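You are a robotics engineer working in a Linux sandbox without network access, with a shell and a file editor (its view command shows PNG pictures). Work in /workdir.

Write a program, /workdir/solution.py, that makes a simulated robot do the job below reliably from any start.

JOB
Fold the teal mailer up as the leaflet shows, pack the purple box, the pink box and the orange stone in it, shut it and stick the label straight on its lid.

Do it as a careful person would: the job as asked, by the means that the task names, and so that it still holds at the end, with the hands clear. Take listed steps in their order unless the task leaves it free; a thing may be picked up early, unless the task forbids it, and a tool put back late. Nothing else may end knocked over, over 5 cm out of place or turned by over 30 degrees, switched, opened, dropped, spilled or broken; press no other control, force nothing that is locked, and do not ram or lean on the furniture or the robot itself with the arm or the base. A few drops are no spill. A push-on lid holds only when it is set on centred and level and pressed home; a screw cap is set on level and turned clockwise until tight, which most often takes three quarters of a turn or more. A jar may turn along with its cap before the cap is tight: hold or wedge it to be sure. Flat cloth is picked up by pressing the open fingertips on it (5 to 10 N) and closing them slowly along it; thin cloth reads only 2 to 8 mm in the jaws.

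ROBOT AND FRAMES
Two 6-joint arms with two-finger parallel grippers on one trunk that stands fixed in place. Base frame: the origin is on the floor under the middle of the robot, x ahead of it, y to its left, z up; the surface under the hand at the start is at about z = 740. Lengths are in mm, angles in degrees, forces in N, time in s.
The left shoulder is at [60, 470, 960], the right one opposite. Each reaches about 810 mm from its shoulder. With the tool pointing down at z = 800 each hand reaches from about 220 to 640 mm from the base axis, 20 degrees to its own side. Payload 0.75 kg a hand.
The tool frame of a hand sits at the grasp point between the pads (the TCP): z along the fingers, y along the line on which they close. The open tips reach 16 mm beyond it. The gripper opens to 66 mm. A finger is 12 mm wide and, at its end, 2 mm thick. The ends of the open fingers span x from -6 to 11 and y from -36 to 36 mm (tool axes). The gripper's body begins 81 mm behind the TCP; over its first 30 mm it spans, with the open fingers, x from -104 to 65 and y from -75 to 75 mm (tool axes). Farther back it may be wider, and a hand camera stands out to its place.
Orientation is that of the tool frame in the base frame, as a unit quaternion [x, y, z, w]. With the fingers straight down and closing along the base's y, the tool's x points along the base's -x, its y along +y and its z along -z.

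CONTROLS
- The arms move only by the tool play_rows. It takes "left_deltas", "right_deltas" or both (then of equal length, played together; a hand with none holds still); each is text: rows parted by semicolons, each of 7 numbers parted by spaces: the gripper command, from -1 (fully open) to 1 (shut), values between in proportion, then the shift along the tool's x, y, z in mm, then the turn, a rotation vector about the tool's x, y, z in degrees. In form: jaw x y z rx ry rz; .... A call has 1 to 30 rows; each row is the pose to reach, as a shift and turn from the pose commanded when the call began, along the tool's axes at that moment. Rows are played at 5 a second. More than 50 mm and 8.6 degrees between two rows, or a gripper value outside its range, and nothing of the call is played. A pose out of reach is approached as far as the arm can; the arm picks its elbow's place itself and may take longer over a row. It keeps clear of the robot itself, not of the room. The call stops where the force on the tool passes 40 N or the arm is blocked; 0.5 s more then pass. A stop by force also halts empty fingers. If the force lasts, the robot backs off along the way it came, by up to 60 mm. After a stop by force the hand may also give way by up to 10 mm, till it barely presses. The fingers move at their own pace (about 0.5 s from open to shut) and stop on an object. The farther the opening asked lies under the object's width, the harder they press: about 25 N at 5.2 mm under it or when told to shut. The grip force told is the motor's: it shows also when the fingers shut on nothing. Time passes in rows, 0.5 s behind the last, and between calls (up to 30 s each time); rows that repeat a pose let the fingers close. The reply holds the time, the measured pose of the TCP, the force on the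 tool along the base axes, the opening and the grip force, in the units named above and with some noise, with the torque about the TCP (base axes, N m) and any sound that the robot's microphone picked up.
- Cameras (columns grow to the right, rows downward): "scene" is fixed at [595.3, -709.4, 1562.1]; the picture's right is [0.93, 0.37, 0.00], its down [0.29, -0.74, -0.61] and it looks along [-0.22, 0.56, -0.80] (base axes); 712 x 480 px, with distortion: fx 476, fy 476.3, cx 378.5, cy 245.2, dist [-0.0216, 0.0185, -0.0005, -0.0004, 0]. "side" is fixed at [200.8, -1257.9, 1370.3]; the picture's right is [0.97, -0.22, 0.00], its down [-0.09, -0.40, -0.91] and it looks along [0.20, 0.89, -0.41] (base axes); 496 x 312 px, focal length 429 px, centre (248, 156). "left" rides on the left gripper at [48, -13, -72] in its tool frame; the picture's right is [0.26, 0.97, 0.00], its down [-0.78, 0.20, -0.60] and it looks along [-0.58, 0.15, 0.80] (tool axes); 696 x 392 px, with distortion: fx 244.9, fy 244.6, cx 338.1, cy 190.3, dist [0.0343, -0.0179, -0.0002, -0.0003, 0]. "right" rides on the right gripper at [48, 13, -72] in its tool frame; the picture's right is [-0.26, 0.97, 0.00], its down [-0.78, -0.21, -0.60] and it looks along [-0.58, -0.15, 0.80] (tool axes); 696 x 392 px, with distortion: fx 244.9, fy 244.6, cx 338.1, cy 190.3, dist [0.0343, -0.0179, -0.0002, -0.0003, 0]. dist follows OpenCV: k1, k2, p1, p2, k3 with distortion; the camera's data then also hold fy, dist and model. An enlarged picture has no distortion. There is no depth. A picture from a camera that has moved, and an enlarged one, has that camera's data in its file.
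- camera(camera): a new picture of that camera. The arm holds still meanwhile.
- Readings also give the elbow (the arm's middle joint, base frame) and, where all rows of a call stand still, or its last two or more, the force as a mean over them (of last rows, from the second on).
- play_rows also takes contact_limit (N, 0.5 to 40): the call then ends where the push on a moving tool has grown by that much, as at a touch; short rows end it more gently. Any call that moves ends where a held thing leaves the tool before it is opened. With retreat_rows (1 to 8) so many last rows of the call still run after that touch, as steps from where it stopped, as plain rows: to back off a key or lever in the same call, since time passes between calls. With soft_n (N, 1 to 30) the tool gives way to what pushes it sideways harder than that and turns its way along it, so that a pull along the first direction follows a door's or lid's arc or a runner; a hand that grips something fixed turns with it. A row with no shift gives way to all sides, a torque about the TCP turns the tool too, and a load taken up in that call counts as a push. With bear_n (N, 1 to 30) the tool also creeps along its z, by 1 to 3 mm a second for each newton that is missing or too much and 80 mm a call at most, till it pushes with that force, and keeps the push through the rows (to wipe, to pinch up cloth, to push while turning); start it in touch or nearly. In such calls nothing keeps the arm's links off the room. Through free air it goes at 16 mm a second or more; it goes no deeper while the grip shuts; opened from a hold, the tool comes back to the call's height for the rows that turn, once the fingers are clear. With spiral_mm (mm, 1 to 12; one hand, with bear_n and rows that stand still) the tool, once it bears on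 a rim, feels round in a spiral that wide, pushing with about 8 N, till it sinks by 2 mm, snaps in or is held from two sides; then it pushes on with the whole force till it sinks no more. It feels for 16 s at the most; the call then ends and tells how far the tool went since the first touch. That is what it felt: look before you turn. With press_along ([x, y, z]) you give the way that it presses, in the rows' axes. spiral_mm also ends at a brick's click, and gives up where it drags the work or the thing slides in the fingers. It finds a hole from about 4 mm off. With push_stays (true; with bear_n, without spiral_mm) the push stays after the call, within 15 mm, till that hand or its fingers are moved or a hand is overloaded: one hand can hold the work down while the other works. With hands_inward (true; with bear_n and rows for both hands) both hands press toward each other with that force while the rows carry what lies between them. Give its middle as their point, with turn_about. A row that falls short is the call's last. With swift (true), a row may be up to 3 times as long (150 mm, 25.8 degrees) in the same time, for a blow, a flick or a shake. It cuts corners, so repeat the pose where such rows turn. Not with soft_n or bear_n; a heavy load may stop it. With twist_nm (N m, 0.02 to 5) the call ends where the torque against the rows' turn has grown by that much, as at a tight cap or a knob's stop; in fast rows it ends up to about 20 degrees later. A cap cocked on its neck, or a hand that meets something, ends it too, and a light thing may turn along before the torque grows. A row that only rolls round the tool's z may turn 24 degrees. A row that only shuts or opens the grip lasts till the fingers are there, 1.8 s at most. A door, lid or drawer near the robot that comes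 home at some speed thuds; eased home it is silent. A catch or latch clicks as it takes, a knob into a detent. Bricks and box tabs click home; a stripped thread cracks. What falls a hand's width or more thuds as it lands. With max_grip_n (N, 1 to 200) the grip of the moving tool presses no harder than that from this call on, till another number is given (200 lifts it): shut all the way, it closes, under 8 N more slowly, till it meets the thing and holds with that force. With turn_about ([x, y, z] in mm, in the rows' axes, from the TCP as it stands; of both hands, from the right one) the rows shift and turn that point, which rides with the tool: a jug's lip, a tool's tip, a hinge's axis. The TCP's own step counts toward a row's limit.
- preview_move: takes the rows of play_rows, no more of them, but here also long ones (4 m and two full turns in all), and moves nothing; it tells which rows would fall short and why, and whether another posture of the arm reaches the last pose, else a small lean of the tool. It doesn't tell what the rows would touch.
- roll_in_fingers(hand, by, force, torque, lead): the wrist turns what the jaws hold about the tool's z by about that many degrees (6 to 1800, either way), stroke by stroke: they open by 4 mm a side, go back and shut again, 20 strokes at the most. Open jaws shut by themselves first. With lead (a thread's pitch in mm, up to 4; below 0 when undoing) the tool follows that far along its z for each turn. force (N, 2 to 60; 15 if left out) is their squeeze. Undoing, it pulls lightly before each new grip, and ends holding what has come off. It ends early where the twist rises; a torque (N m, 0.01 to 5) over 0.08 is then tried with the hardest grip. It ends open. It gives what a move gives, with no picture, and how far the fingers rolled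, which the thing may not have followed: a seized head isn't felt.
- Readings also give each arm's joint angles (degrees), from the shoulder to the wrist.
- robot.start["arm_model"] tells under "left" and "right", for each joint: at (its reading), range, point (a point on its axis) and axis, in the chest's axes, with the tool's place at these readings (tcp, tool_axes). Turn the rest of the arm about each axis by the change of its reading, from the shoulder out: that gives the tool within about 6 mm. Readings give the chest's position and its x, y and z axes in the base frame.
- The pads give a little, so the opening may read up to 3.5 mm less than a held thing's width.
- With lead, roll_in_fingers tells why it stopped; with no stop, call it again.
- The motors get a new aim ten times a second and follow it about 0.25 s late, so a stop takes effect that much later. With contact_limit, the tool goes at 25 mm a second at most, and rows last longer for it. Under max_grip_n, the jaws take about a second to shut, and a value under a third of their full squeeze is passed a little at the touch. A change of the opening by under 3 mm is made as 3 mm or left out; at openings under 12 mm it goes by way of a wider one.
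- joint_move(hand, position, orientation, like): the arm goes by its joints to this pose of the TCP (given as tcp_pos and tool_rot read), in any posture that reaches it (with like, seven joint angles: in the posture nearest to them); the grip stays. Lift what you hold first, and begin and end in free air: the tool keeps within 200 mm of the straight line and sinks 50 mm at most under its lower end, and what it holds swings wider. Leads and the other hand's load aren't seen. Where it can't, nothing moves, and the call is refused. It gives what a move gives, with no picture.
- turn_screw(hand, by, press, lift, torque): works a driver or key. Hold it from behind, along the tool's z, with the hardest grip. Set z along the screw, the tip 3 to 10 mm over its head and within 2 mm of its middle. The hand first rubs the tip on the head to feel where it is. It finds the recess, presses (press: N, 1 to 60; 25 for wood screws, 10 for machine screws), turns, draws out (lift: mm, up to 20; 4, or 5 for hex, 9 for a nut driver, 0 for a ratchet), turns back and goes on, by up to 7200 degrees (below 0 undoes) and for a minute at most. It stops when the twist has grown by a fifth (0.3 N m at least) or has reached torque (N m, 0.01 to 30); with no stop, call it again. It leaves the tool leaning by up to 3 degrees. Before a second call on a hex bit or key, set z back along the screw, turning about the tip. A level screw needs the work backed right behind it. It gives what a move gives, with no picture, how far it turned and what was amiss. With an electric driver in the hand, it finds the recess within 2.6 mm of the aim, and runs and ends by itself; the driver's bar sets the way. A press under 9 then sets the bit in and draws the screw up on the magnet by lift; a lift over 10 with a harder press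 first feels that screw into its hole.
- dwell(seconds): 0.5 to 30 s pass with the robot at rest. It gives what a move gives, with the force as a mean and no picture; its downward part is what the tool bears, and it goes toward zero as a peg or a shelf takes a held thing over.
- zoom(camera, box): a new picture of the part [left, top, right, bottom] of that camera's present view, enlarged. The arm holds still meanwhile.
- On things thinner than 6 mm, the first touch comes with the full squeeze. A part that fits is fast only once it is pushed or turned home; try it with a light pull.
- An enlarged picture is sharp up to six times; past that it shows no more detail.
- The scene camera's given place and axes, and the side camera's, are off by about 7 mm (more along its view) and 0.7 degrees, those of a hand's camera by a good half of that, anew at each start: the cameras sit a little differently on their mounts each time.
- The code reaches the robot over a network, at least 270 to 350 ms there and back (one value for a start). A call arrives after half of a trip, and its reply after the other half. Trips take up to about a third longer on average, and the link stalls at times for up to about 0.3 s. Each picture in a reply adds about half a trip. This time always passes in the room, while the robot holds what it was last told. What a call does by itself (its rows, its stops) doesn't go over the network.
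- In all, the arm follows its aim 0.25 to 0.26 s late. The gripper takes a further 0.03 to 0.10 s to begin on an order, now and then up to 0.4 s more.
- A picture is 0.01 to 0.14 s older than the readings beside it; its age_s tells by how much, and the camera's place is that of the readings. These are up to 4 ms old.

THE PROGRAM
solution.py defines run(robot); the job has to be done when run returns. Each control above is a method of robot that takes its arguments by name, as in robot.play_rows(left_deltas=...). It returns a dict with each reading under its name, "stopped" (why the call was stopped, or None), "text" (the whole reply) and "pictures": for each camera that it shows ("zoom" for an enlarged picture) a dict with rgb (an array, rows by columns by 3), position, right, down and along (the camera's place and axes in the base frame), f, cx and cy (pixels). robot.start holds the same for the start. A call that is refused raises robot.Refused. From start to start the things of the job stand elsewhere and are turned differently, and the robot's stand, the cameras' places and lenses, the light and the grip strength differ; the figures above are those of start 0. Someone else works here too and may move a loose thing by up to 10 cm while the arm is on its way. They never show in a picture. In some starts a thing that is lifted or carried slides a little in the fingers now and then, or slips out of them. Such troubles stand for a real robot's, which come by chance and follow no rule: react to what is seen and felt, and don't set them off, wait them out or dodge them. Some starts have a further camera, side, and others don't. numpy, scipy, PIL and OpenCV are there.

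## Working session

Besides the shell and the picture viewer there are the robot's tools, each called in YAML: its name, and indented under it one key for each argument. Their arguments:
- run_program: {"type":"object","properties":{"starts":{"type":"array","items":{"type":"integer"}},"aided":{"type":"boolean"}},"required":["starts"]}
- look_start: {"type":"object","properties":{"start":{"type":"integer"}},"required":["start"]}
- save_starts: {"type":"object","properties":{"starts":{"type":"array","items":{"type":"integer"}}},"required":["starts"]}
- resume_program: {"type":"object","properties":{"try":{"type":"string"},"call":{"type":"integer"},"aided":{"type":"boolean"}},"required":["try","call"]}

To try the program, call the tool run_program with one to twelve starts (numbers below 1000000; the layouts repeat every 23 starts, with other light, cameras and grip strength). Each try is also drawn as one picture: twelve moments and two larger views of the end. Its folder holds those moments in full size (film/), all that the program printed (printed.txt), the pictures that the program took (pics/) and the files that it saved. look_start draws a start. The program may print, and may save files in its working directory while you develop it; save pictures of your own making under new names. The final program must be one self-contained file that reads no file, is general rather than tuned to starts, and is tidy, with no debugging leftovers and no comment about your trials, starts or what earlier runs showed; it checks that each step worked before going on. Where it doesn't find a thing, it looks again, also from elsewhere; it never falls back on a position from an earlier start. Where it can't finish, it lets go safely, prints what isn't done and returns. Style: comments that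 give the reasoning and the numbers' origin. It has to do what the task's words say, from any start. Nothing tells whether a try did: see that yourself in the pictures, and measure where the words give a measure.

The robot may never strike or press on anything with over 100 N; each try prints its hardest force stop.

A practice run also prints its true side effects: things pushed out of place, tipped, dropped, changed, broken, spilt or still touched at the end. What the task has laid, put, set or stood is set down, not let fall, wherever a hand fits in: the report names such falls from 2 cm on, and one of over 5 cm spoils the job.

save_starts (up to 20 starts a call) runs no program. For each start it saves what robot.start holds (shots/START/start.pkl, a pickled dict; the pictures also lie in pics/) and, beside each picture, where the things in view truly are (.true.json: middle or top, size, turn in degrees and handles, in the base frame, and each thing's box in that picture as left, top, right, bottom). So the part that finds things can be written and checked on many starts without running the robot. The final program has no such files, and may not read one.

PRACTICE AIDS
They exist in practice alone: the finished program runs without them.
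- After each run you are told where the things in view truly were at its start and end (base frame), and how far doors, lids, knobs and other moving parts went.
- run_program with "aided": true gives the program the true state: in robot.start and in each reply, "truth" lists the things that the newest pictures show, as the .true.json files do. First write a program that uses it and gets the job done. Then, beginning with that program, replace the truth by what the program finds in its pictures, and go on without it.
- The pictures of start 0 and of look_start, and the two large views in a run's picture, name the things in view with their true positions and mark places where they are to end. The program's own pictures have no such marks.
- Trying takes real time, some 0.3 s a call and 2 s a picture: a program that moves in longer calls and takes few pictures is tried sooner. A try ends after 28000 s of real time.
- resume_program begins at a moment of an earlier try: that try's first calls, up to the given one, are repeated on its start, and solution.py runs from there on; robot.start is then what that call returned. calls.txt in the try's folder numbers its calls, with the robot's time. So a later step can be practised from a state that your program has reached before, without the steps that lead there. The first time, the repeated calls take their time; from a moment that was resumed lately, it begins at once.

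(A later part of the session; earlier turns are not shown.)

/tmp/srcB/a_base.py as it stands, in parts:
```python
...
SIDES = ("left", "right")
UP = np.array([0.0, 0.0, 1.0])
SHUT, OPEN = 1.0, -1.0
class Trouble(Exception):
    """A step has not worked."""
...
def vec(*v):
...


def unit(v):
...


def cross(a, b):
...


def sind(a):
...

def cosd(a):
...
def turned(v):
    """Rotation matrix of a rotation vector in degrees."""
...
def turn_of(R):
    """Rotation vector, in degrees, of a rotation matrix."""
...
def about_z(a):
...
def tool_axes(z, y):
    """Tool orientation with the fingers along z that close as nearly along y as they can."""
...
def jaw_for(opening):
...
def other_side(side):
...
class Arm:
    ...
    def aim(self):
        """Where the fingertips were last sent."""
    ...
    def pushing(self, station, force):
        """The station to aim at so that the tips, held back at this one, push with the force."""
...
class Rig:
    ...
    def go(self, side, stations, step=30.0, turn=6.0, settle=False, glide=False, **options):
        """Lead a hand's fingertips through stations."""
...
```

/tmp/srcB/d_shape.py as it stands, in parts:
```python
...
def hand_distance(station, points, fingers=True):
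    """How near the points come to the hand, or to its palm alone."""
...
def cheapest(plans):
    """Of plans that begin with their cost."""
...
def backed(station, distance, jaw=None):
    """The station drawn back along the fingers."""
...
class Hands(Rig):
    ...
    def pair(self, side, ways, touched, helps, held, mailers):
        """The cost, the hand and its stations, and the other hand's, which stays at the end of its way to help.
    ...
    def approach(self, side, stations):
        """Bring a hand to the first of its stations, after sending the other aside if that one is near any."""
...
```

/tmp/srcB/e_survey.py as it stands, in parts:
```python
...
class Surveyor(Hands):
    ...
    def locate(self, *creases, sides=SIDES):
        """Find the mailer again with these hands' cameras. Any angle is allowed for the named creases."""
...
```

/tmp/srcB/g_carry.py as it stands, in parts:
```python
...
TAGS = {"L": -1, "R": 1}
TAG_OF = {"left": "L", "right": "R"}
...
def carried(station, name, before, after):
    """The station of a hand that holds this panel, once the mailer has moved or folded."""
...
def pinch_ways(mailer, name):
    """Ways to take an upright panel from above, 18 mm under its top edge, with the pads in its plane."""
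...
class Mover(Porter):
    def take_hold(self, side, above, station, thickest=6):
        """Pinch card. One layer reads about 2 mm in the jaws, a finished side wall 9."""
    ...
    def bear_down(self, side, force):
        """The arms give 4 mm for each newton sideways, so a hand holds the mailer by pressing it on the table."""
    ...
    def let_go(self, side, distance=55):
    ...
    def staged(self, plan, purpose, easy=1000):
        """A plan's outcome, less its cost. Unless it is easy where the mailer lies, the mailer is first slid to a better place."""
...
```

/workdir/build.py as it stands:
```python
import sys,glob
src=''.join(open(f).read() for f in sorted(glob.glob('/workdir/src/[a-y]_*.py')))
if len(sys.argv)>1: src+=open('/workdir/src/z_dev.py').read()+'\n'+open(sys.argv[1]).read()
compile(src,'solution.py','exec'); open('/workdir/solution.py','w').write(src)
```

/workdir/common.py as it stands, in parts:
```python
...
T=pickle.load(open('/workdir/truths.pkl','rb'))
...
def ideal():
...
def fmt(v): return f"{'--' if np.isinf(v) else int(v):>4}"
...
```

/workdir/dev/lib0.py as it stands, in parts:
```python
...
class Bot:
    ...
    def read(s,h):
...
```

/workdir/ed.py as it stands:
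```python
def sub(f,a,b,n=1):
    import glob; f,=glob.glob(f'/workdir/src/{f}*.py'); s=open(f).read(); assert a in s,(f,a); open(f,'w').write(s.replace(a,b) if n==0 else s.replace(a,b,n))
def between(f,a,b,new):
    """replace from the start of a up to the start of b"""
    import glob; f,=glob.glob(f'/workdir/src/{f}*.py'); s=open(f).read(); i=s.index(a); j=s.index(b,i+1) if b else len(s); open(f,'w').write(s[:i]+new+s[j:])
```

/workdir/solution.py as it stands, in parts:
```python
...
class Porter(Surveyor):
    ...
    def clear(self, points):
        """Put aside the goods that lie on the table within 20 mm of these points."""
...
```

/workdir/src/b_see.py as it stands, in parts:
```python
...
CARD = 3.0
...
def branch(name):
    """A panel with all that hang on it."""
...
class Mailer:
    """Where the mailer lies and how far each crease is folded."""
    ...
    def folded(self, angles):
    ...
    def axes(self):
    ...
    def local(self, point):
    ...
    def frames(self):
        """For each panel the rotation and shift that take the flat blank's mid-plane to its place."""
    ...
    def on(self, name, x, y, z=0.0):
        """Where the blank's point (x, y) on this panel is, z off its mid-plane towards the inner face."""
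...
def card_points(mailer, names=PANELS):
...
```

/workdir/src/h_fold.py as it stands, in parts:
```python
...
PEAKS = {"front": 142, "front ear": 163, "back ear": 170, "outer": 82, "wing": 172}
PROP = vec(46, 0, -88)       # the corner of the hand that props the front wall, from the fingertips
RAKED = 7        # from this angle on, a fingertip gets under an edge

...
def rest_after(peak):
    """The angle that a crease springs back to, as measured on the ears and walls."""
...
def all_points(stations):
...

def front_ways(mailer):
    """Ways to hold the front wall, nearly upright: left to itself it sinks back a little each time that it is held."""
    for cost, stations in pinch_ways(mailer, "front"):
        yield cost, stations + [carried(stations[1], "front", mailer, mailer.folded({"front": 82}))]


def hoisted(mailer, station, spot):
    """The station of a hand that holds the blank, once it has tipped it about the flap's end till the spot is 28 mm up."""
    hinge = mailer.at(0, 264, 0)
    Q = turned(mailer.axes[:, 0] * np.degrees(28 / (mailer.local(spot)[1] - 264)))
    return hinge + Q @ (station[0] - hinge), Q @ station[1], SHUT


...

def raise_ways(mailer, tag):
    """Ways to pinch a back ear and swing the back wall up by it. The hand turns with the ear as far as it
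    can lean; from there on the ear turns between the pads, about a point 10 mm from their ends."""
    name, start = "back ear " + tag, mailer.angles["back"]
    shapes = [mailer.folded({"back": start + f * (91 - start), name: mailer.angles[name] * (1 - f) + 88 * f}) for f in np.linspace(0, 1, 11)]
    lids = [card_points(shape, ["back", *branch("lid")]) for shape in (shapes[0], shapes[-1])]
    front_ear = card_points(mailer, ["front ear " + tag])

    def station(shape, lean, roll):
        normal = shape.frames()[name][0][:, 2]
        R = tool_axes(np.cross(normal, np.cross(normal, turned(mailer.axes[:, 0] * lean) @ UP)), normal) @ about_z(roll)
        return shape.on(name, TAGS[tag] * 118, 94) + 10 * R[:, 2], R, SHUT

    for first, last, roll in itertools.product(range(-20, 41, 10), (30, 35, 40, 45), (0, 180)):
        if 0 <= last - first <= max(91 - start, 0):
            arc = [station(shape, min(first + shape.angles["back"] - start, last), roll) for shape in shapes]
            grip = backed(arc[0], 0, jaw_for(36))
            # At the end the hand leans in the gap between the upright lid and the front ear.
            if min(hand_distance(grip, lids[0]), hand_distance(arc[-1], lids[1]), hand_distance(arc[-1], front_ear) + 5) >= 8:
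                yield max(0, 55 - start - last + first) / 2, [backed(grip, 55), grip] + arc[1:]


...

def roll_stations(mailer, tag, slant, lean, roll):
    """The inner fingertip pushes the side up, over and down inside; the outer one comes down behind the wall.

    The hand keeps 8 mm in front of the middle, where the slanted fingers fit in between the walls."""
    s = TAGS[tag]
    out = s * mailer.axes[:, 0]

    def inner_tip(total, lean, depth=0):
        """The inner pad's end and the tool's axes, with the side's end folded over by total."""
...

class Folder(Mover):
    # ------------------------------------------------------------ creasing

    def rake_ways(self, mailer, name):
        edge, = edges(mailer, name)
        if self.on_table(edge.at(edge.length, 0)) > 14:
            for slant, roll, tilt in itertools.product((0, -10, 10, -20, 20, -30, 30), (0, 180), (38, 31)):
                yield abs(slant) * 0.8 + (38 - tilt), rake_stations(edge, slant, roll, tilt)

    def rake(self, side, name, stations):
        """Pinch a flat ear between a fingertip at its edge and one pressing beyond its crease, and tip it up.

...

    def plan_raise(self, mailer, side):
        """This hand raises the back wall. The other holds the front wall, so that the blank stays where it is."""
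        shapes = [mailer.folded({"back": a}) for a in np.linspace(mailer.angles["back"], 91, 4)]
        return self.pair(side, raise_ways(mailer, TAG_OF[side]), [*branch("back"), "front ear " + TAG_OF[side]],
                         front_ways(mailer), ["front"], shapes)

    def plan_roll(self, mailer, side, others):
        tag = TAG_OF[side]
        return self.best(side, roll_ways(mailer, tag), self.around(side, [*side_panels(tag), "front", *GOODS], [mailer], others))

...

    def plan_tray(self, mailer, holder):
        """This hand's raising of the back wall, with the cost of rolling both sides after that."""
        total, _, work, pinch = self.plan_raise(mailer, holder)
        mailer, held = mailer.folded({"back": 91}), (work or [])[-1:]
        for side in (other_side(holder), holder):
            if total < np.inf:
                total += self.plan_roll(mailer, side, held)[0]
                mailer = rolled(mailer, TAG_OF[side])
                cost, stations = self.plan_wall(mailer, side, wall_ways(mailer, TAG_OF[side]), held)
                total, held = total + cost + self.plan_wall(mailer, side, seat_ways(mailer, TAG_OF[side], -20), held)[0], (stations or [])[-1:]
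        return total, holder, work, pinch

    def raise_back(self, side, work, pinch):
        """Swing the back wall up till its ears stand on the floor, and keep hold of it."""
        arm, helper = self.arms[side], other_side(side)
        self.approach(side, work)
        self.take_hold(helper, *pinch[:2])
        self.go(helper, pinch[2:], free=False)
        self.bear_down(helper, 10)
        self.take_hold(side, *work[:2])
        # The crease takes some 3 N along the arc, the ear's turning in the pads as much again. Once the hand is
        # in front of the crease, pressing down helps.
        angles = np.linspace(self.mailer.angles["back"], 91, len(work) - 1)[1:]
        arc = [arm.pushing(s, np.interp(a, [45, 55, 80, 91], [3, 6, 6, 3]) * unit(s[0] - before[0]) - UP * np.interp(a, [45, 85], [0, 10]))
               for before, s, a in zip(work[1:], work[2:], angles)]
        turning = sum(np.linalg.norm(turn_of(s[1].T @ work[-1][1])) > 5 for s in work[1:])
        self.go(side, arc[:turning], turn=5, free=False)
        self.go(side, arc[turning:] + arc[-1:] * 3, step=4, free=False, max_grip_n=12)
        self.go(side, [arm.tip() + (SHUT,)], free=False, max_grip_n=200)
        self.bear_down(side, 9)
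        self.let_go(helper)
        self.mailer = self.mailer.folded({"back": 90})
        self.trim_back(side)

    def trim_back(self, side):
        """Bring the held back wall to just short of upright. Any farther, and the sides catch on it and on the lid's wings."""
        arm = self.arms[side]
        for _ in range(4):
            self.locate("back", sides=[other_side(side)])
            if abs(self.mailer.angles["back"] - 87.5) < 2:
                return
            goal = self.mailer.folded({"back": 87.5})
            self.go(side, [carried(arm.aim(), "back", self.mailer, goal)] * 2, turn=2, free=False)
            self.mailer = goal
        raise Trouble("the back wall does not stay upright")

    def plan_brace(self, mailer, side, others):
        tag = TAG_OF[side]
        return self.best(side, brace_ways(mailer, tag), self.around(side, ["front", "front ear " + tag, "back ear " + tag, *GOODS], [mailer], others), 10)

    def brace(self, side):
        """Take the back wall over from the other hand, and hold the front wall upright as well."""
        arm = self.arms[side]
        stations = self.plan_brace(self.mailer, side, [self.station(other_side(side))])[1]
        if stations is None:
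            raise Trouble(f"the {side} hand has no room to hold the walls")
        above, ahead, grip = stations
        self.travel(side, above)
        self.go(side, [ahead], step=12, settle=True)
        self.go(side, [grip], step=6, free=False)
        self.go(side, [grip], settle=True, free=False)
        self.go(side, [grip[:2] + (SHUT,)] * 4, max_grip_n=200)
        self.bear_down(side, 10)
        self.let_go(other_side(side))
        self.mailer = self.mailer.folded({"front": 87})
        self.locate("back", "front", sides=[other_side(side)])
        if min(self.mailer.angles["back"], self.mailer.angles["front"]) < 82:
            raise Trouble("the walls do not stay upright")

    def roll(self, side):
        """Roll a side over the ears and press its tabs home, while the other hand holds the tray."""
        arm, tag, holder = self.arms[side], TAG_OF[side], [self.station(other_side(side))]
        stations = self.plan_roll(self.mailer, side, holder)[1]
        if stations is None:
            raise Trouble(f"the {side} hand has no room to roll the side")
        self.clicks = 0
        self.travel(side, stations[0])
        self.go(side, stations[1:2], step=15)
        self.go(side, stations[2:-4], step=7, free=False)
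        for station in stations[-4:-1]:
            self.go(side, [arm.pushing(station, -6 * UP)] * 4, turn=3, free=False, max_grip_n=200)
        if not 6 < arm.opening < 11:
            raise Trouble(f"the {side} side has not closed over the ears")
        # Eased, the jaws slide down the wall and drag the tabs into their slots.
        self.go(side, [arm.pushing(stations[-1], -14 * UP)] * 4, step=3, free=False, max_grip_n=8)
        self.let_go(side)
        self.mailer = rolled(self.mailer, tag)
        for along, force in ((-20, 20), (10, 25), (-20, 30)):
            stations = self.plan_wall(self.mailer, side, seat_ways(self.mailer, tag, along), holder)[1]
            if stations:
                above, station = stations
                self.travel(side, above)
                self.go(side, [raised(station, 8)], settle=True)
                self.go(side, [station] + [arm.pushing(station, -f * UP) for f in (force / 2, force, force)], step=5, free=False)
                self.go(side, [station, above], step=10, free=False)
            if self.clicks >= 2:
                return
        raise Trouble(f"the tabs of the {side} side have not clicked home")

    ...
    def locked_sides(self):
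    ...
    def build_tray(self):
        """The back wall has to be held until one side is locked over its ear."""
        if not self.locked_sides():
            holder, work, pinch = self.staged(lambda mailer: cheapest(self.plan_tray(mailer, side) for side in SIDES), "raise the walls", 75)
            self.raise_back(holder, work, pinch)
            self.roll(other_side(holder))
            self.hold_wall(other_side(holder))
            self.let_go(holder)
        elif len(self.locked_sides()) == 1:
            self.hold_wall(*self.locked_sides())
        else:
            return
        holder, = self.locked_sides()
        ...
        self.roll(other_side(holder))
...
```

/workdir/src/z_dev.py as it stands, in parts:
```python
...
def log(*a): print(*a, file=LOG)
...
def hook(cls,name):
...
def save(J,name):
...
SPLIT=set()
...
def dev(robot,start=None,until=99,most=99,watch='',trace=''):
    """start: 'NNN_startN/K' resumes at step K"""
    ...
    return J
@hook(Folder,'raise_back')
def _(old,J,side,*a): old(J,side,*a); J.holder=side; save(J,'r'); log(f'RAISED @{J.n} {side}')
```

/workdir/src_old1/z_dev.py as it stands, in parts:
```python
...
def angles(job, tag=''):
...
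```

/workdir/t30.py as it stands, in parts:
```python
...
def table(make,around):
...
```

View /workdir/m.png

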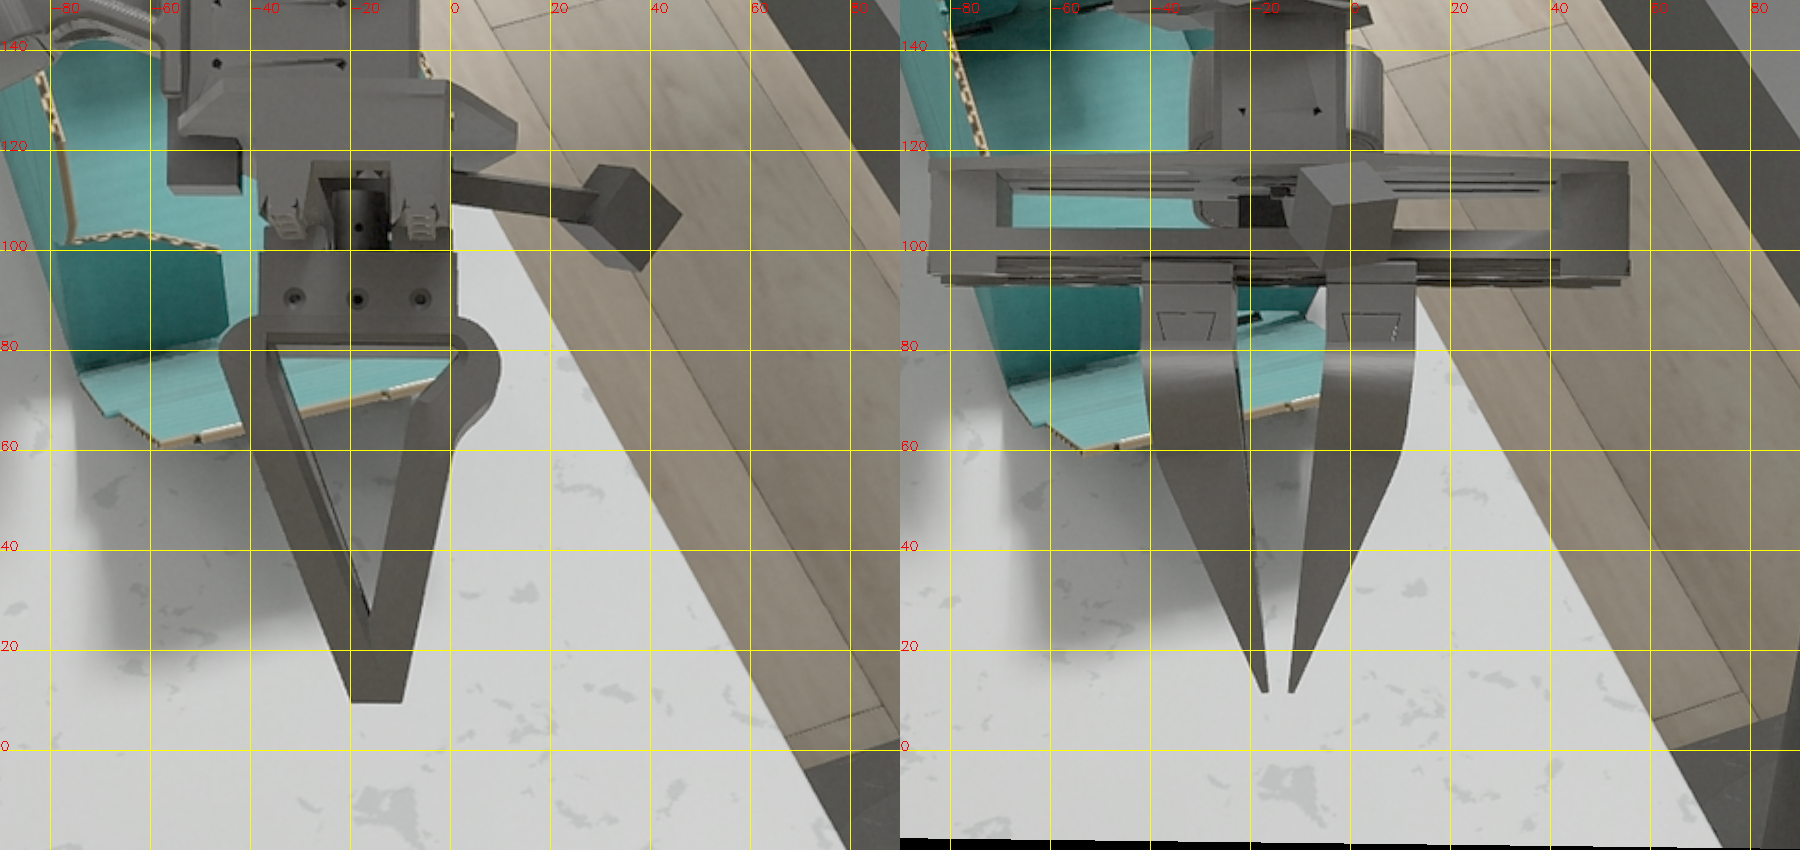

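```bash
cd /workdir; cat > /tmp/e.py <<'EOF'
from ed import *
between('h_','def raise_ways(','def roll_stations(','''def swing_back(mailer, tag, shape, station, end):
    """The stations of a hand that pinches a back ear and turns with it till the back wall is at end.
    It has this station when the mailer has that shape."""
    name, start = "back ear " + tag, mailer.angles["back"]
    arc = [carried(station, name, shape, mailer.folded({"back": start + f * (end - start), name: mailer.angles[name] * (1 - f) + 88 * f}))
           for f in np.linspace(0, 1, 9)]
    grip = backed(arc[0], 0, jaw_for(36))
    return [backed(grip, 55), grip] + arc[1:]


def bend_ways(mailer, tag):
    """Ways to bend the back wall's crease as far as one turn of the wrist allows."""
    name, start = "back ear " + tag, mailer.angles["back"]
    normal, lid = mailer.frames()[name][0][:, 2], card_points(mailer, ["back", *branch("lid")])
    for lean, turn, roll in itertools.product(range(-25, 21, 5), (72, 66, 60, 50), (0, 180)):
        R = tool_axes(np.cross(normal, np.cross(normal, turned(mailer.axes[:, 0] * lean) @ UP)), normal) @ about_z(roll)
        stations = swing_back(mailer, tag, mailer, (mailer.on(name, TAGS[tag] * 118, 94) + 10 * R[:, 2], R), min(start + turn, 85))
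        if hand_distance(stations[1], lid) >= 8:
            yield max(0, 72 - start - turn), stations


def brace_ways(mailer, tag, more=0):
    """Ways to bring the back wall upright such that the hand's camera ends up just outside the front wall's brim.
    That one hand then holds both walls."""
    shape = mailer.folded({"back": 87, "front": 86 + more, "back ear " + tag: 88})
    x = mailer.local(shape.on("back ear " + tag, TAGS[tag] * 106, 80))[0]
    for lean in (45, 48, 42):
        R = tool_axes(mailer.axes[:, 1] * sind(lean) - UP * cosd(lean), -mailer.axes[:, 0])
        yield abs(lean - 45), swing_back(mailer, tag, shape, (shape.on("front", x, -110, -CARD / 2) - R @ PROP, R), 89)


''')
sub('h_','PROP = vec(46, 0, -88)       # the corner of the hand that props the front wall, from the fingertips\nRAKED = 7        #','PROP = vec(45, 0, -89)      # the middle of the camera\'s housing where it faces the fingertips, from these\nRAKED = 7                   #')
between('h_','def front_ways(','def hoisted(','''def front_ways(mailer, angle=82):
    """Ways to hold the front wall, nearly upright: left to itself it sinks back a little each time that it is held."""
    for cost, stations in pinch_ways(mailer, "front"):
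        yield cost, stations + [carried(stations[1], "front", mailer, mailer.folded({"front": angle}))]


''')
between('h_','    def plan_raise(','    def plan_roll(','''    def plan_raise(self, mailer, side, ways, touched=()):
        """This hand raises the back wall. The other holds the front wall, so that the blank stays where it is."""
        shapes = [mailer.folded({"back": a, "front": 90}) for a in np.linspace(mailer.angles["back"], 90, 4)]
        return self.pair(side, ways, [*branch("back"), *touched], front_ways(mailer, 92), ["front"], shapes)

''')
between('h_','    def plan_tray(','        for side in (other_side(holder), holder):','''    def plan_tray(self, mailer, holder):
        """This hand's bracing of both walls, with the cost of rolling both sides after that."""
        total, _, work, pinch = self.plan_raise(mailer, holder, brace_ways(mailer, TAG_OF[holder], self.prop_offset), ["front", "front ear " + TAG_OF[holder]])
        mailer, held = mailer.folded({"back": 88, "front": 86}), (work or [])[-1:]
''')
between('h_','    def raise_back(','    def roll(self','''    def raise_back(self, side, work, pinch):
        """Swing the back wall up by an ear, while the other hand holds the front wall. Returns the arc."""
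        helper = other_side(side)
        self.approach(side, work)
        self.take_hold(helper, *pinch[:2])
        self.go(helper, pinch[2:], free=False)
        self.bear_down(helper, 12)
        self.take_hold(side, *work[:2])
        # The crease takes some 3 N along the arc.
        self.go(side, [self.arms[side].pushing(s, 3 * unit(s[0] - before[0])) for before, s in zip(work[1:], work[2:])], turn=4, free=False)

    def bend_back(self):
        """No wrist turns the 90 degrees that the back wall needs. Once bent, it stays a third of the way up."""
        for _ in range(3):
            if self.mailer.angles["back"] > 27:
                return
            side, work, pinch = self.staged(lambda mailer: cheapest(self.plan_raise(mailer, side, bend_ways(mailer, TAG_OF[side])) for side in SIDES),
                                            "bend the back wall", 50)
            self.clear(all_points(work))
            self.raise_back(side, work, pinch)
            self.go(side, work[:5:-1], turn=5, free=False)
            self.let_go(side)
            self.let_go(other_side(side))
            self.mailer = self.mailer.folded({"back": 30})
            self.locate("back")
        raise Trouble("the back wall does not stay up")

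    def brace(self, side, work, pinch):
        """Hold both walls upright with one hand. The back wall has to be just short of that, or the sides catch on the lid's wings."""
        arm = self.arms[side]
        self.raise_back(side, work, pinch)
        self.bear_down(side, 14)
        self.let_go(other_side(side))
        self.mailer = self.mailer.folded({"back": 89, "front": 84})
        for _ in range(4):
            self.locate("back", "front", sides=[other_side(side)])
            back, front = self.mailer.angles["back"], self.mailer.angles["front"]
            if back + front < 168:
                break
            if 85 < back < 90 and front > 83:
                return
            goal = self.mailer.folded({"back": 87, "front": back + front - 87})
            self.go(side, [carried(arm.aim(), "back", self.mailer, goal)] * 2, turn=2, free=False)
            self.mailer = goal
        raise Trouble("the walls do not stay upright")

''')
sub('h_','''            self.raise_back(holder, work, pinch)
            self.roll''','''            self.brace(holder, work, pinch)
            self.roll''')
sub('h_','''        if not self.locked_sides():
''','''        if not self.locked_sides():
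            self.bend_back()
''')
sub('h_','''class Folder(Mover):
''','''class Folder(Mover):
    prop_offset = 0.0        # how much farther in the front wall is to be propped than the hand's measures suggest

''')
sub('z_',"""@hook(Folder,'raise_back')
def _(old,J,side,*a): old(J,side,*a); J.holder=side; save(J,'r'); log(f'RAISED @{J.n} {side}')""","""@hook(Folder,'brace')
def _(old,J,side,*a): old(J,side,*a); J.holder=side; save(J,'r'); log(f'BRACED @{J.n} {side}')
@hook(Folder,'bend_back')
def _(old,J): old(J); save(J,'b'); log(f'BENT @{J.n}')""")
EOF
PYTHONPATH=. python3 /tmp/e.py
cat > /tmp/t.py <<'EOF'
exec(open('common.py').read())
J=ideal(); 
for pos in ((380,90,-90),(380,30,-90),(405,60,-90),(355,60,-90),(380,60,-102),(380,60,-78),(430,60,-90),(380,-60,-78)):
  m=Mailer(*pos).folded({'front':68,**{f'{w} ear {t}':88 for w in ('front','back') for t in 'LR'},'outer L':35,'outer R':35})
  print(pos,end=' ')
  for side in SIDES:
    c,_,w,p=J.plan_raise(m,side,bend_ways(m,TAG_OF[side]))
    lean=lambda s: round(np.degrees(np.arctan2(*(m.axes.T@s[1][:,2])[1:]*(1,-1))))
    print(side[0],fmt(c),w and (lean(w[1]),lean(w[-1])),[fmt(J.plan_tray(m.folded({'back':a}),side)[0]) for a in (28,35,47)],end=' ')
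  print()
EOF
time python3 /tmp/t.py
```

```text
(380, 90, -90) l   34 (-20, 40) ['  64', '  64', '  64'] r   -- None ['  --', '  --', ' 117'] 
(380, 30, -90) l   57 (-10, 40) ['  69', '  66', '  72'] r   99 (-5, 45) ['  --', '  81', '  72'] 
(405, 60, -90) l   58 (-10, 40) ['  70', '  66', '  72'] r   -- None ['  --', '  --', '  94'] 
(355, 60, -90) l   -- None ['  --', '  --', '  --'] r   -- None ['  --', '  --', '  --'] 
(380, 60, -102) l   69 (-10, 40) ['  89', '  79', '  79'] r   71 (-10, 40) [' 105', '  83', '  77'] 
(380, 60, -78) l   25 (-25, 41) ['  70', '  70', '  70'] r   -- None ['  --', '  --', ' 110'] 
(430, 60, -90) l   79 (-10, 40) ['  93', '  68', '  72'] r   -- None ['  --', '  --', ' 106'] 
(380, -60, -78) l   70 (-10, 40) [' 105', '  83', '  78'] r   70 (-10, 40) ['  89', '  79', '  79'] 
real	0m17.755s
user	0m17.425s
sys	0m0.140s
```

```bash
cd /workdir; cat > x.py <<'EOF'
def run(robot): dev(robot, start='103_start0/10', most=1, watch='roll brace', trace='raise_back', until=11)
EOF
python3 build.py x.py
```

```text
(no output)
```

resume_program:
  try: "103_start0"
  call: 245
  aided: true

```text
start 0: the program ran to its end; ended at 741 s after 30 calls; force stops 0; side effects: none; picture: runs/109_start0/film.png
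truly, at the start (base frame, mm): teal mailer middle [381.0, 49.0, 741.0], turned -98.0 degrees; purple box middle [580.0, 199.0, 748.0], turned 20.0 degrees; teal mailer inside top [385.0, 48.0, 743.0], turned -98.0 degrees; pink box middle [355.0, -234.0, 748.0], turned 34.0 degrees; orange stone middle [581.0, -182.0, 749.0], turned 150.0 degrees; label middle [453.0, -355.0, 815.0], turned -90.0 degrees; teal mailer front wall middle [301.0, 59.0, 741.0], turned to -0.0 degrees (shut 90.0, open 0.0); teal mailer left front ear middle [316.0, 171.0, 741.0], turned to -0.0 degrees (shut 90.0, open 0.0); teal mailer left outer wall middle [397.0, 170.0, 741.0], turned to -0.0 degrees (shut 90.0, open 0.0); teal mailer back wall middle [462.0, 38.0, 741.0], turned to -0.0 degrees (shut 90.0, open 0.0); teal mailer right front ear middle [287.0, -53.0, 741.0], turned to -0.0 degrees (shut 90.0, open 0.0); teal mailer right outer wall middle [365.0, -73.0, 741.0], turned to -0.0 degrees (shut 90.0, open 0.0); teal mailer left wall top middle [401.0, 202.0, 741.0], turned to 0.0 degrees (shut 90.0, open 0.0); teal mailer left back ear middle [475.0, 150.0, 741.0], turned to 0.0 degrees (shut 90.0, open 0.0); teal mailer right inner wall middle [357.0, -136.0, 741.0], turned to 0.0 degrees (shut 90.0, open 0.0); teal mailer right wall top middle [361.0, -105.0, 741.0], turned to 0.0 degrees (shut 90.0, open 0.0)
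truly, at the end (base frame, mm): teal mailer middle [387.0, 124.0, 756.0], turned -101.0 degrees; purple box middle [639.0, 289.0, 748.0], turned 0.0 degrees; teal mailer inside top [391.0, 123.0, 756.0], turned -101.0 degrees; pink box middle [320.0, -335.0, 748.0], turned 90.0 degrees; orange stone middle [581.0, -182.0, 749.0], turned 150.0 degrees; label middle [453.0, -355.0, 815.0], turned -90.0 degrees; teal mailer right inner wall middle [368.0, -44.0, 809.0], turned to 1.3 degrees (shut 90.0, open 0.0); teal mailer right wall top middle [368.0, -19.0, 790.0], turned to 1.3 degrees (shut 90.0, open 0.0); teal mailer right front ear middle [339.0, 40.0, 800.0], turned to 85.7 degrees (shut 90.0, open 0.0); teal mailer front wall middle [334.0, 134.0, 799.0], turned to 68.1 degrees (shut 90.0, open 0.0); teal mailer left front ear middle [374.0, 219.0, 800.0], turned to 88.3 degrees (shut 90.0, open 0.0); teal mailer right outer wall middle [368.0, 8.0, 772.0], turned to 35.2 degrees (shut 90.0, open 0.0); teal mailer right back ear middle [445.0, 19.0, 764.0], turned to 85.9 degrees (shut 90.0, open 0.0); teal mailer left inner wall middle [434.0, 286.0, 809.0], turned to 1.3 degrees (shut 90.0, open 0.0); teal mailer left wall top middle [424.0, 263.0, 790.0], turned to 1.2 degrees (shut 90.0, open 0.0); teal mailer left outer wall middle [414.0, 238.0, 772.0], turned to 35.3 degrees (shut 90.0, open 0.0)
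truly, parts that move: teal mailer front wall turns from 90 (shut) to 0 (open) degrees: -0 at the start, -0 to 92.4 on the way, 68.1 at the end; teal mailer left front ear turns from 90 (shut) to 0 (open) degrees: -0 at the start, -0 to 168.9 on the way, 88.3 at the end; teal mailer left outer wall turns from 90 (shut) to 0 (open) degrees: -0 at the start, -3.6 to 77.5 on the way, 35.3 at the end; teal mailer back wall turns from 90 (shut) to 0 (open) degrees: -0 at the start, -0.1 to 45.7 on the way, 15.8 at the end; teal mailer right front ear turns from 90 (shut) to 0 (open) degrees: -0 at the start, -0 to 164 on the way, 85.7 at the end; teal mailer right outer wall turns from 90 (shut) to 0 (open) degrees: -0 at the start, -1.6 to 76.6 on the way, 35.2 at the end; teal mailer left wall top turns from 90 (shut) to 0 (open) degrees: 0 at the start, -0.1 to 7.4 on the way, 1.2 at the end; teal mailer left back ear turns from 90 (shut) to 0 (open) degrees: 0 at the start, 0 to 88.5 on the way, 86.8 at the end
While raising the walls and rolling the sides: the mailer is not to be seen in the shape that it should have.
```

```bash
cd /workdir; ./L 4 450
```

```text
/workdir/runs/109_start0
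STEP 10 @245 raising the walls and rolling the sides t=657 cpu=1
    245 plan bend the back wall 38l
    252 raise_back5 r A [ 27.2 -51.7  42.9] B [ 27.2 -49.3  42.8] lag [-0.8  0.7  2. ] F [ 7. -3.  1.] o 2.4 24.6
    257 raise_back9 l A [-92.5  64.4  46.3] B [-90.4  64.4  46.4] lag [-4.3  3.8  4.4] F [ 1.  7. -2.] o 2.1 24.7
    273 loc (384,119,-102) d0 e(-2.6,-5.1,-1.4) 337:0.46 208:0.27 310:0.46 300:0.45 347:0.49 328:0.47 ba30/16
  TROUBLE 273 the mailer is not to be seen in the shape that it should have ['build_tray', 'bend_back', 'locate']
While raising the walls and rolling the sides: the mailer is not to be seen in the shape that it should have.
```

```bash
cd /workdir; cat > /tmp/e.py <<'EOF'
from ed import *
between('h_','def swing_back(','def roll_stations(','''def rising(mailer, tag):
    """The mailer at some moments while the back wall is swung up by this ear."""
    name, start = "back ear " + tag, mailer.angles["back"]
    return [mailer.folded({"back": start + f * (89 - start), name: mailer.angles[name] * (1 - f) + 88 * f}) for f in np.linspace(0, 1, 11)]


def bend_ways(mailer, tag):
    """Ways to pinch a back ear and swing the back wall up by it. The hand turns with the ear as far as it
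    can lean; from there on the ear turns between the pads, about a point 10 mm from their ends."""
    name, start, shapes = "back ear " + tag, mailer.angles["back"], rising(mailer, tag)
    lids = [card_points(shape, ["back", *branch("lid")]) for shape in (shapes[0], shapes[-1])]
    front_ear = card_points(mailer, ["front ear " + tag])

    def station(shape, lean, roll):
        normal = shape.frames()[name][0][:, 2]
        R = tool_axes(np.cross(normal, np.cross(normal, turned(mailer.axes[:, 0] * lean) @ UP)), normal) @ about_z(roll)
        return shape.on(name, TAGS[tag] * 118, 94) + 10 * R[:, 2], R, SHUT

    for first, last, roll in itertools.product(range(-20, 41, 10), (30, 35, 40, 45), (0, 180)):
        if 0 <= last - first <= max(89 - start, 0):
            arc = [station(shape, min(first + shape.angles["back"] - start, last), roll) for shape in shapes]
            grip = backed(arc[0], 0, jaw_for(36))
            # At the end the hand leans in the gap between the upright lid and the front ear.
            if min(hand_distance(grip, lids[0]), hand_distance(arc[-1], lids[1]), hand_distance(arc[-1], front_ear) + 5) >= 8:
                yield max(0, 55 - start - last + first) / 2, [backed(grip, 55), grip] + arc[1:]


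def brace_ways(mailer, tag, more):
    """Ways to bring the half raised back wall upright such that the hand's camera ends up just outside
    the front wall's brim. That one hand then holds both walls."""
    name = "back ear " + tag
    braced = mailer.folded({"back": 87, "front": 86 + more, name: 88})
    brim = braced.on("front", braced.local(braced.on(name, TAGS[tag] * 106, 80))[0], -110, -CARD / 2)
    for lean in (45, 48, 42):
        R = tool_axes(mailer.axes[:, 1] * sind(lean) - UP * cosd(lean), -mailer.axes[:, 0])
        arc = [carried((brim - R @ PROP, R), name, braced, shape) for shape in rising(mailer, tag)]
        grip = backed(arc[0], 0, jaw_for(36))
        yield abs(lean - 45), [backed(grip, 55), grip] + arc[1:]


''')
between('h_','    def plan_raise(','    def plan_roll(','''    def plan_raise(self, mailer, side, ways, touched=()):
        """This hand raises the back wall. The other holds the front wall, so that the blank stays where it is."""
        tag = TAG_OF[side]
        return self.pair(side, ways, [*branch("back"), "front ear " + tag, *touched], front_ways(mailer, 92), ["front"], rising(mailer, tag)[::3])

''')
sub('h_','''["front", "front ear " + TAG_OF[holder]])''','''["front"])''')
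between('h_','    def raise_back(','    def brace(self','''    def raise_back(self, side, work, pinch):
        """Swing the back wall up by an ear, while the other hand holds the front wall."""
        arm, helper = self.arms[side], other_side(side)
        self.approach(side, work)
        self.take_hold(helper, *pinch[:2])
        self.go(helper, pinch[2:], free=False)
        self.bear_down(helper, 12)
        self.take_hold(side, *work[:2])
        # The crease takes some 3 N along the arc, the ear's turning in the pads as much again. Once the hand is
        # in front of the crease, pressing down helps, and keeps the floor on the table.
        turning = sum(np.linalg.norm(turn_of(s[1].T @ work[-1][1])) > 1 for s in work[1:])
        angles = np.linspace(self.mailer.angles["back"], 89, len(work) - 1)[1:]
        along = np.interp(angles, [45, 55, 80, 89], [3, 6, 6, 3] if turning < len(angles) else [0, 1, 1, 0])
        arc = [arm.pushing(s, force * unit(s[0] - before[0]) - UP * np.interp(a, [40, 85], [0, 10]))
               for before, s, a, force in zip(work[1:], work[2:], angles, along)]
        self.go(side, arc[:turning], turn=5, free=False)
        if arc[turning:]:
            self.go(side, arc[turning:] + arc[-1:] * 3, step=4, free=False, max_grip_n=12)

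    def bend_back(self):
        """Crease the back wall, after which it stays half way up."""
        if self.mailer.angles["back"] > 35:
            return
        side, work, pinch = self.staged(lambda mailer: cheapest(self.plan_raise(mailer, side, bend_ways(mailer, TAG_OF[side])) for side in SIDES),
                                        "bend the back wall", 50)
        self.raise_back(side, work, pinch)
        self.mailer = self.mailer.folded({"back": 90})
        self.ease_back(side)

    def ease_back(self, side):
        """Let go of the upright back wall, and then of the front wall."""
        self.let_go(side)
        self.let_go(other_side(side))
        self.mailer = self.mailer.folded({"back": rest_after(90)})
        self.locate("back")
        if self.mailer.angles["back"] <= 35:
            raise Trouble("the back wall has not stayed up")

''')
EOF
PYTHONPATH=. python3 /tmp/e.py; python3 build.py x.py
```

```text
(no output)
```

resume_program:
  try: "103_start0"
  call: 245
  aided: true

```text
start 0: the program ran to its end; ended at 740 s after 30 calls; force stops 0; side effects: none; picture: runs/110_start0/film.png
truly, at the start (base frame, mm): teal mailer middle [381.0, 49.0, 741.0], turned -98.0 degrees; purple box middle [580.0, 199.0, 748.0], turned 20.0 degrees; teal mailer inside top [385.0, 48.0, 743.0], turned -98.0 degrees; pink box middle [355.0, -234.0, 748.0], turned 34.0 degrees; orange stone middle [581.0, -182.0, 749.0], turned 150.0 degrees; label middle [453.0, -355.0, 815.0], turned -90.0 degrees; teal mailer front wall middle [301.0, 59.0, 741.0], turned to -0.0 degrees (shut 90.0, open 0.0); teal mailer left front ear middle [316.0, 171.0, 741.0], turned to -0.0 degrees (shut 90.0, open 0.0); teal mailer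 left outer wall middle [397.0, 170.0, 741.0], turned to -0.0 degrees (shut 90.0, open 0.0); teal mailer back wall middle [462.0, 38.0, 741.0], turned to -0.0 degrees (shut 90.0, open 0.0); teal mailer right front ear middle [287.0, -53.0, 741.0], turned to -0.0 degrees (shut 90.0, open 0.0); teal mailer right outer wall middle [365.0, -73.0, 741.0], turned to -0.0 degrees (shut 90.0, open 0.0); teal mailer left wall top middle [401.0, 202.0, 741.0], turned to 0.0 degrees (shut 90.0, open 0.0); teal mailer left back ear middle [475.0, 150.0, 741.0], turned to 0.0 degrees (shut 90.0, open 0.0); teal mailer right inner wall middle [357.0, -136.0, 741.0], turned to 0.0 degrees (shut 90.0, open 0.0); teal mailer right wall top middle [361.0, -105.0, 741.0], turned to 0.0 degrees (shut 90.0, open 0.0)
truly, at the end (base frame, mm): teal mailer middle [378.0, 129.0, 754.0], turned -98.0 degrees; purple box middle [639.0, 289.0, 748.0], turned 0.0 degrees; teal mailer inside top [383.0, 128.0, 755.0], turned -98.0 degrees; pink box middle [320.0, -335.0, 748.0], turned 90.0 degrees; orange stone middle [581.0, -182.0, 749.0], turned 150.0 degrees; label middle [453.0, -355.0, 815.0], turned -90.0 degrees; teal mailer right inner wall middle [369.0, -41.0, 807.0], turned to 1.3 degrees (shut 90.0, open 0.0); teal mailer right wall top middle [368.0, -15.0, 788.0], turned to 1.2 degrees (shut 90.0, open 0.0); teal mailer right front ear middle [335.0, 42.0, 797.0], turned to 85.7 degrees (shut 90.0, open 0.0); teal mailer front wall middle [324.0, 136.0, 795.0], turned to 68.1 degrees (shut 90.0, open 0.0); teal mailer left front ear middle [359.0, 223.0, 797.0], turned to 88.3 degrees (shut 90.0, open 0.0); teal mailer right outer wall middle [367.0, 12.0, 770.0], turned to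 35.0 degrees (shut 90.0, open 0.0); teal mailer right back ear middle [444.0, 28.0, 765.0], turned to 85.9 degrees (shut 90.0, open 0.0); teal mailer left inner wall middle [414.0, 294.0, 807.0], turned to 1.2 degrees (shut 90.0, open 0.0); teal mailer left wall top middle [406.0, 270.0, 789.0], turned to 1.2 degrees (shut 90.0, open 0.0); teal mailer left outer wall middle [398.0, 244.0, 770.0], turned to 35.2 degrees (shut 90.0, open 0.0)
truly, parts that move: teal mailer front wall turns from 90 (shut) to 0 (open) degrees: -0 at the start, -0 to 92.6 on the way, 68.1 at the end; teal mailer left front ear turns from 90 (shut) to 0 (open) degrees: -0 at the start, -0 to 88.3 on the way, 88.3 at the end; teal mailer left outer wall turns from 90 (shut) to 0 (open) degrees: -0 at the start, -0 to 35.5 on the way, 35.2 at the end; teal mailer back wall turns from 90 (shut) to 0 (open) degrees: -0 at the start, -0.1 to 45.9 on the way, 14.5 at the end; teal mailer right front ear turns from 90 (shut) to 0 (open) degrees: -0 at the start, -0 to 87.6 on the way, 85.7 at the end; teal mailer right outer wall turns from 90 (shut) to 0 (open) degrees: -0 at the start, -0 to 36.1 on the way, 35 at the end; teal mailer left wall top turns from 90 (shut) to 0 (open) degrees: 0 at the start, 0 to 1.2 on the way, 1.2 at the end; teal mailer left back ear turns from 90 (shut) to 0 (open) degrees: 0 at the start, 0 to 88 on the way, 85.9 at the end
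While raising the walls and rolling the sides: the mailer is not to be seen in the shape that it should have.
```

```bash
cd /workdir; ./L 4 450
```

```text
/workdir/runs/110_start0
STEP 10 @245 raising the walls and rolling the sides t=657 cpu=0
    245 plan bend the back wall 25l
    252 raise_back5 r A [ 27.2 -50.9  43.2] B [ 27.2 -48.5  43.1] lag [-0.8  1.5  2.3] F [ 6. -2.  2.] o 2.4 24.4
    257 raise_back15 l A [-108.    47.3   39.9] B [-105.6   47.5   39.9] lag [-17.2  17.2  12.6] F [-1. 13.  1.] o 2.4 25.3
    258 raise_back17 l A [-107.1   39.6   41.6] B [-104.4   39.7   41.6] lag [-12.3  21.5  21.1] F [-2. 10.  9.] o 2.7 13.5
    273 loc (384,119,-102) d0 e(6.4,-10.1,-4.4) 257:0.34 268:0.37 332:0.49 322:0.47 376:0.52 368:0.50 ba47/14
  TROUBLE 273 the mailer is not to be seen in the shape that it should have ['build_tray', 'bend_back', 'ease_back', 'locate']
While raising the walls and rolling the sides: the mailer is not to be seen in the shape that it should have.
```

```bash
cd /workdir; cat > x.py <<'EOF'
def run(robot):
    SPLIT.update(['raise_back15'])
    dev(robot, start='103_start0/10', most=1, watch='raise_back', until=11)
EOF
sed -i 's/^        if name in WATCH: snap(J,tag); T=getattr(J,.truth.,{}); log(.        .,true_tray(J),/        if name in WATCH: snap(J,tag); T=getattr(J,"truth",{}); log("        ",true_tray(J),/' src/z_dev.py; sed -i 's/J.mailer.local(vec(\*t\[.centre.\]))\[:2\].round()/J.mailer.local(vec(*t["centre"])).round()/' src/z_dev.py; sed -i "s/return f\"tray{J.mailer.local(vec(\*t\[\"centre\"\])).round()}/return f\"tray{J.mailer.local(vec(*t['centre'])).round()}/" src/z_dev.py; grep -n "tray{" src/z_dev.py; python3 build.py x.py
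```

```text
81:    return f"tray{J.mailer.local(vec(*t['centre'])).round()}{wrap(t['yaw']-J.mailer.yaw):.1f}" if t and t['n']==J.n else ''
```

resume_program:
  try: "103_start0"
  call: 245
  aided: true

```text
start 0: the program ran to its end; ended at 752 s after 48 calls; force stops 0; side effects: none; picture: runs/111_start0/film.png
truly, at the start (base frame, mm): teal mailer middle [381.0, 49.0, 741.0], turned -98.0 degrees; purple box middle [580.0, 199.0, 748.0], turned 20.0 degrees; teal mailer inside top [385.0, 48.0, 743.0], turned -98.0 degrees; pink box middle [355.0, -234.0, 748.0], turned 34.0 degrees; orange stone middle [581.0, -182.0, 749.0], turned 150.0 degrees; label middle [453.0, -355.0, 815.0], turned -90.0 degrees; teal mailer front wall middle [301.0, 59.0, 741.0], turned to -0.0 degrees (shut 90.0, open 0.0); teal mailer left front ear middle [316.0, 171.0, 741.0], turned to -0.0 degrees (shut 90.0, open 0.0); teal mailer left outer wall middle [397.0, 170.0, 741.0], turned to -0.0 degrees (shut 90.0, open 0.0); teal mailer back wall middle [462.0, 38.0, 741.0], turned to -0.0 degrees (shut 90.0, open 0.0); teal mailer right front ear middle [287.0, -53.0, 741.0], turned to -0.0 degrees (shut 90.0, open 0.0); teal mailer right outer wall middle [365.0, -73.0, 741.0], turned to -0.0 degrees (shut 90.0, open 0.0); teal mailer left wall top middle [401.0, 202.0, 741.0], turned to 0.0 degrees (shut 90.0, open 0.0); teal mailer left back ear middle [475.0, 150.0, 741.0], turned to 0.0 degrees (shut 90.0, open 0.0); teal mailer right inner wall middle [357.0, -136.0, 741.0], turned to 0.0 degrees (shut 90.0, open 0.0); teal mailer right wall top middle [361.0, -105.0, 741.0], turned to 0.0 degrees (shut 90.0, open 0.0)
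truly, at the end (base frame, mm): teal mailer middle [379.0, 129.0, 755.0], turned -97.0 degrees; purple box middle [639.0, 289.0, 748.0], turned 0.0 degrees; teal mailer inside top [383.0, 128.0, 756.0], turned -97.0 degrees; pink box middle [320.0, -335.0, 748.0], turned 90.0 degrees; orange stone middle [581.0, -182.0, 749.0], turned 150.0 degrees; label middle [453.0, -355.0, 815.0], turned -90.0 degrees; teal mailer right inner wall middle [373.0, -41.0, 808.0], turned to 1.3 degrees (shut 90.0, open 0.0); teal mailer right wall top middle [371.0, -15.0, 790.0], turned to 1.3 degrees (shut 90.0, open 0.0); teal mailer right front ear middle [337.0, 42.0, 799.0], turned to 85.7 degrees (shut 90.0, open 0.0); teal mailer front wall middle [326.0, 135.0, 798.0], turned to 68.1 degrees (shut 90.0, open 0.0); teal mailer left front ear middle [360.0, 222.0, 799.0], turned to 88.3 degrees (shut 90.0, open 0.0); teal mailer right outer wall middle [369.0, 12.0, 772.0], turned to 35.0 degrees (shut 90.0, open 0.0); teal mailer right back ear middle [445.0, 28.0, 765.0], turned to 85.9 degrees (shut 90.0, open 0.0); teal mailer left inner wall middle [415.0, 294.0, 808.0], turned to 1.3 degrees (shut 90.0, open 0.0); teal mailer left wall top middle [406.0, 270.0, 790.0], turned to 1.2 degrees (shut 90.0, open 0.0); teal mailer left outer wall middle [398.0, 244.0, 772.0], turned to 35.2 degrees (shut 90.0, open 0.0)
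truly, parts that move: teal mailer front wall turns from 90 (shut) to 0 (open) degrees: -0 at the start, -0 to 92.6 on the way, 68.1 at the end; teal mailer left front ear turns from 90 (shut) to 0 (open) degrees: -0 at the start, -0 to 88.3 on the way, 88.3 at the end; teal mailer left outer wall turns from 90 (shut) to 0 (open) degrees: -0 at the start, -0 to 35.5 on the way, 35.2 at the end; teal mailer back wall turns from 90 (shut) to 0 (open) degrees: -0 at the start, -0 to 46.6 on the way, 15.8 at the end; teal mailer right front ear turns from 90 (shut) to 0 (open) degrees: -0 at the start, -0 to 87.6 on the way, 85.7 at the end; teal mailer right outer wall turns from 90 (shut) to 0 (open) degrees: -0 at the start, -0 to 36.1 on the way, 35 at the end; teal mailer left wall top turns from 90 (shut) to 0 (open) degrees: 0 at the start, 0 to 1.2 on the way, 1.2 at the end; teal mailer left back ear turns from 90 (shut) to 0 (open) degrees: 0 at the start, 0 to 88.4 on the way, 85.6 at the end
While raising the walls and rolling the sides: the mailer is not to be seen in the shape that it should have.
```

```bash
cd /workdir; ./L 4 450 | cut -c1-150
```

```text
/workdir/runs/111_start0
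STEP 10 @245 raising the walls and rolling the sides t=657 cpu=0
    245 plan bend the back wall 25l
    252 raise_back5 r A [ 27.1 -50.6  43.2] B [ 27.1 -48.2  43.2] lag [-0.9  1.8  2.3] F [ 6. -1.  1.] o 2.4 25.6
         tray[-8. -0.  4.]1.4 fr89 feL88 beL87 oL36 feR86 oR36
    260 raise_back15 l A [-93.5  89.3  27.8] B [-91.7  89.3  27.9] lag [-4.8  1.4  0.1] F [ 1.  7. -2.] o 1.8 24.8
         tray[-6.  0.  3.]1.4 fr92 ba6 feL88 beL88 oL35 feR87 oR35
    262 raise_back15 l A [-93.6  85.4  35. ] B [-91.5  85.4  35.1] lag [-4.9  2.2  2.6] F [ 1.  8. -0.] o 2.1 25.0
         tray[-5.  1.  4.]1.4 fr93 ba14 feL88 beL88 oL35 feR88 oR35
    264 raise_back15 l A [-93.3  81.4  39.1] B [-91.2  81.4  39.2] lag [-4.6  3.6  2.9] F [ 0.  7. -1.] o 2.1 25.4
         tray[-5.  1.  4.]1.4 fr93 ba22 feL88 beL88 oL35 feR88 oR35
    266 raise_back15 l A [-93.2  75.9  42.7] B [-91.1  75.9  42.8] lag [-4.4  4.   3.4] F [ 2.  7. -2.] o 2.1 25.1
         tray[-5.  1.  4.]1.4 fr92 ba31 feL88 beL88 oL35 feR88 oR35
    268 raise_back15 l A [-95.9  69.4  43.4] B [-93.8  69.4  43.5] lag [-6.6  5.7  4. ] F [ 1.  8. -2.] o 2.1 25.0
         tray[-6. -2.  4.]2.4 fr93 ba35 feL88 beL87 oL35 feR88 oR35
    270 raise_back15 l A [-101.1   61.    41.4] B [-99.   61.1  41.5] lag [-13.   10.6   6. ] F [-1. 11. -2.] o 2.1 24.6
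         tray[-9. -6.  3.]5.4 fr93 ba36 feL88 beL87 oL35 feR88 oR35
    272 raise_back15 l A [-105.9   52.9   38.8] B [-103.8   53.    38.9] lag [-16.7  13.1   7.2] F [-3. 12. -1.] o 2.1 24.9
         tray[-10. -11.   2.]7.4 fr93 ba37 feL88 beL86 oL35 feR88 oR35
    274 raise_back15 l A [-108.5   47.3   38.2] B [-106.1   47.4   38.3] lag [-17.7  17.2  11. ] F [-2. 12. -1.] o 2.4 24.5
         tray[-12. -13.   1.]8.4 fr93 ba37 feL88 beL86 oL35 feR88 oR35
    276 raise_back17 l A [-107.3   38.9   40. ] B [-104.6   39.    40.1] lag [-12.6  20.7  19.6] F [-2. 10.  9.] o 2.7 13.4
         tray[-11. -14.   1.]9.4 fr92 ba47 feL88 beL86 oL35 feR87 oR35
    292 loc (384,119,-102) d0 e(5.4,-10.1,-5.4) 244:0.34 243:0.34 311:0.46 297:0.45 338:0.45 358:0.48 ba47/16
  TROUBLE 292 the mailer is not to be seen in the shape that it should have ['build_tray', 'bend_back', 'ease_back', 'locate']
While raising the walls and rolling the sides: the mailer is not to be seen in the shape that it should have.
```

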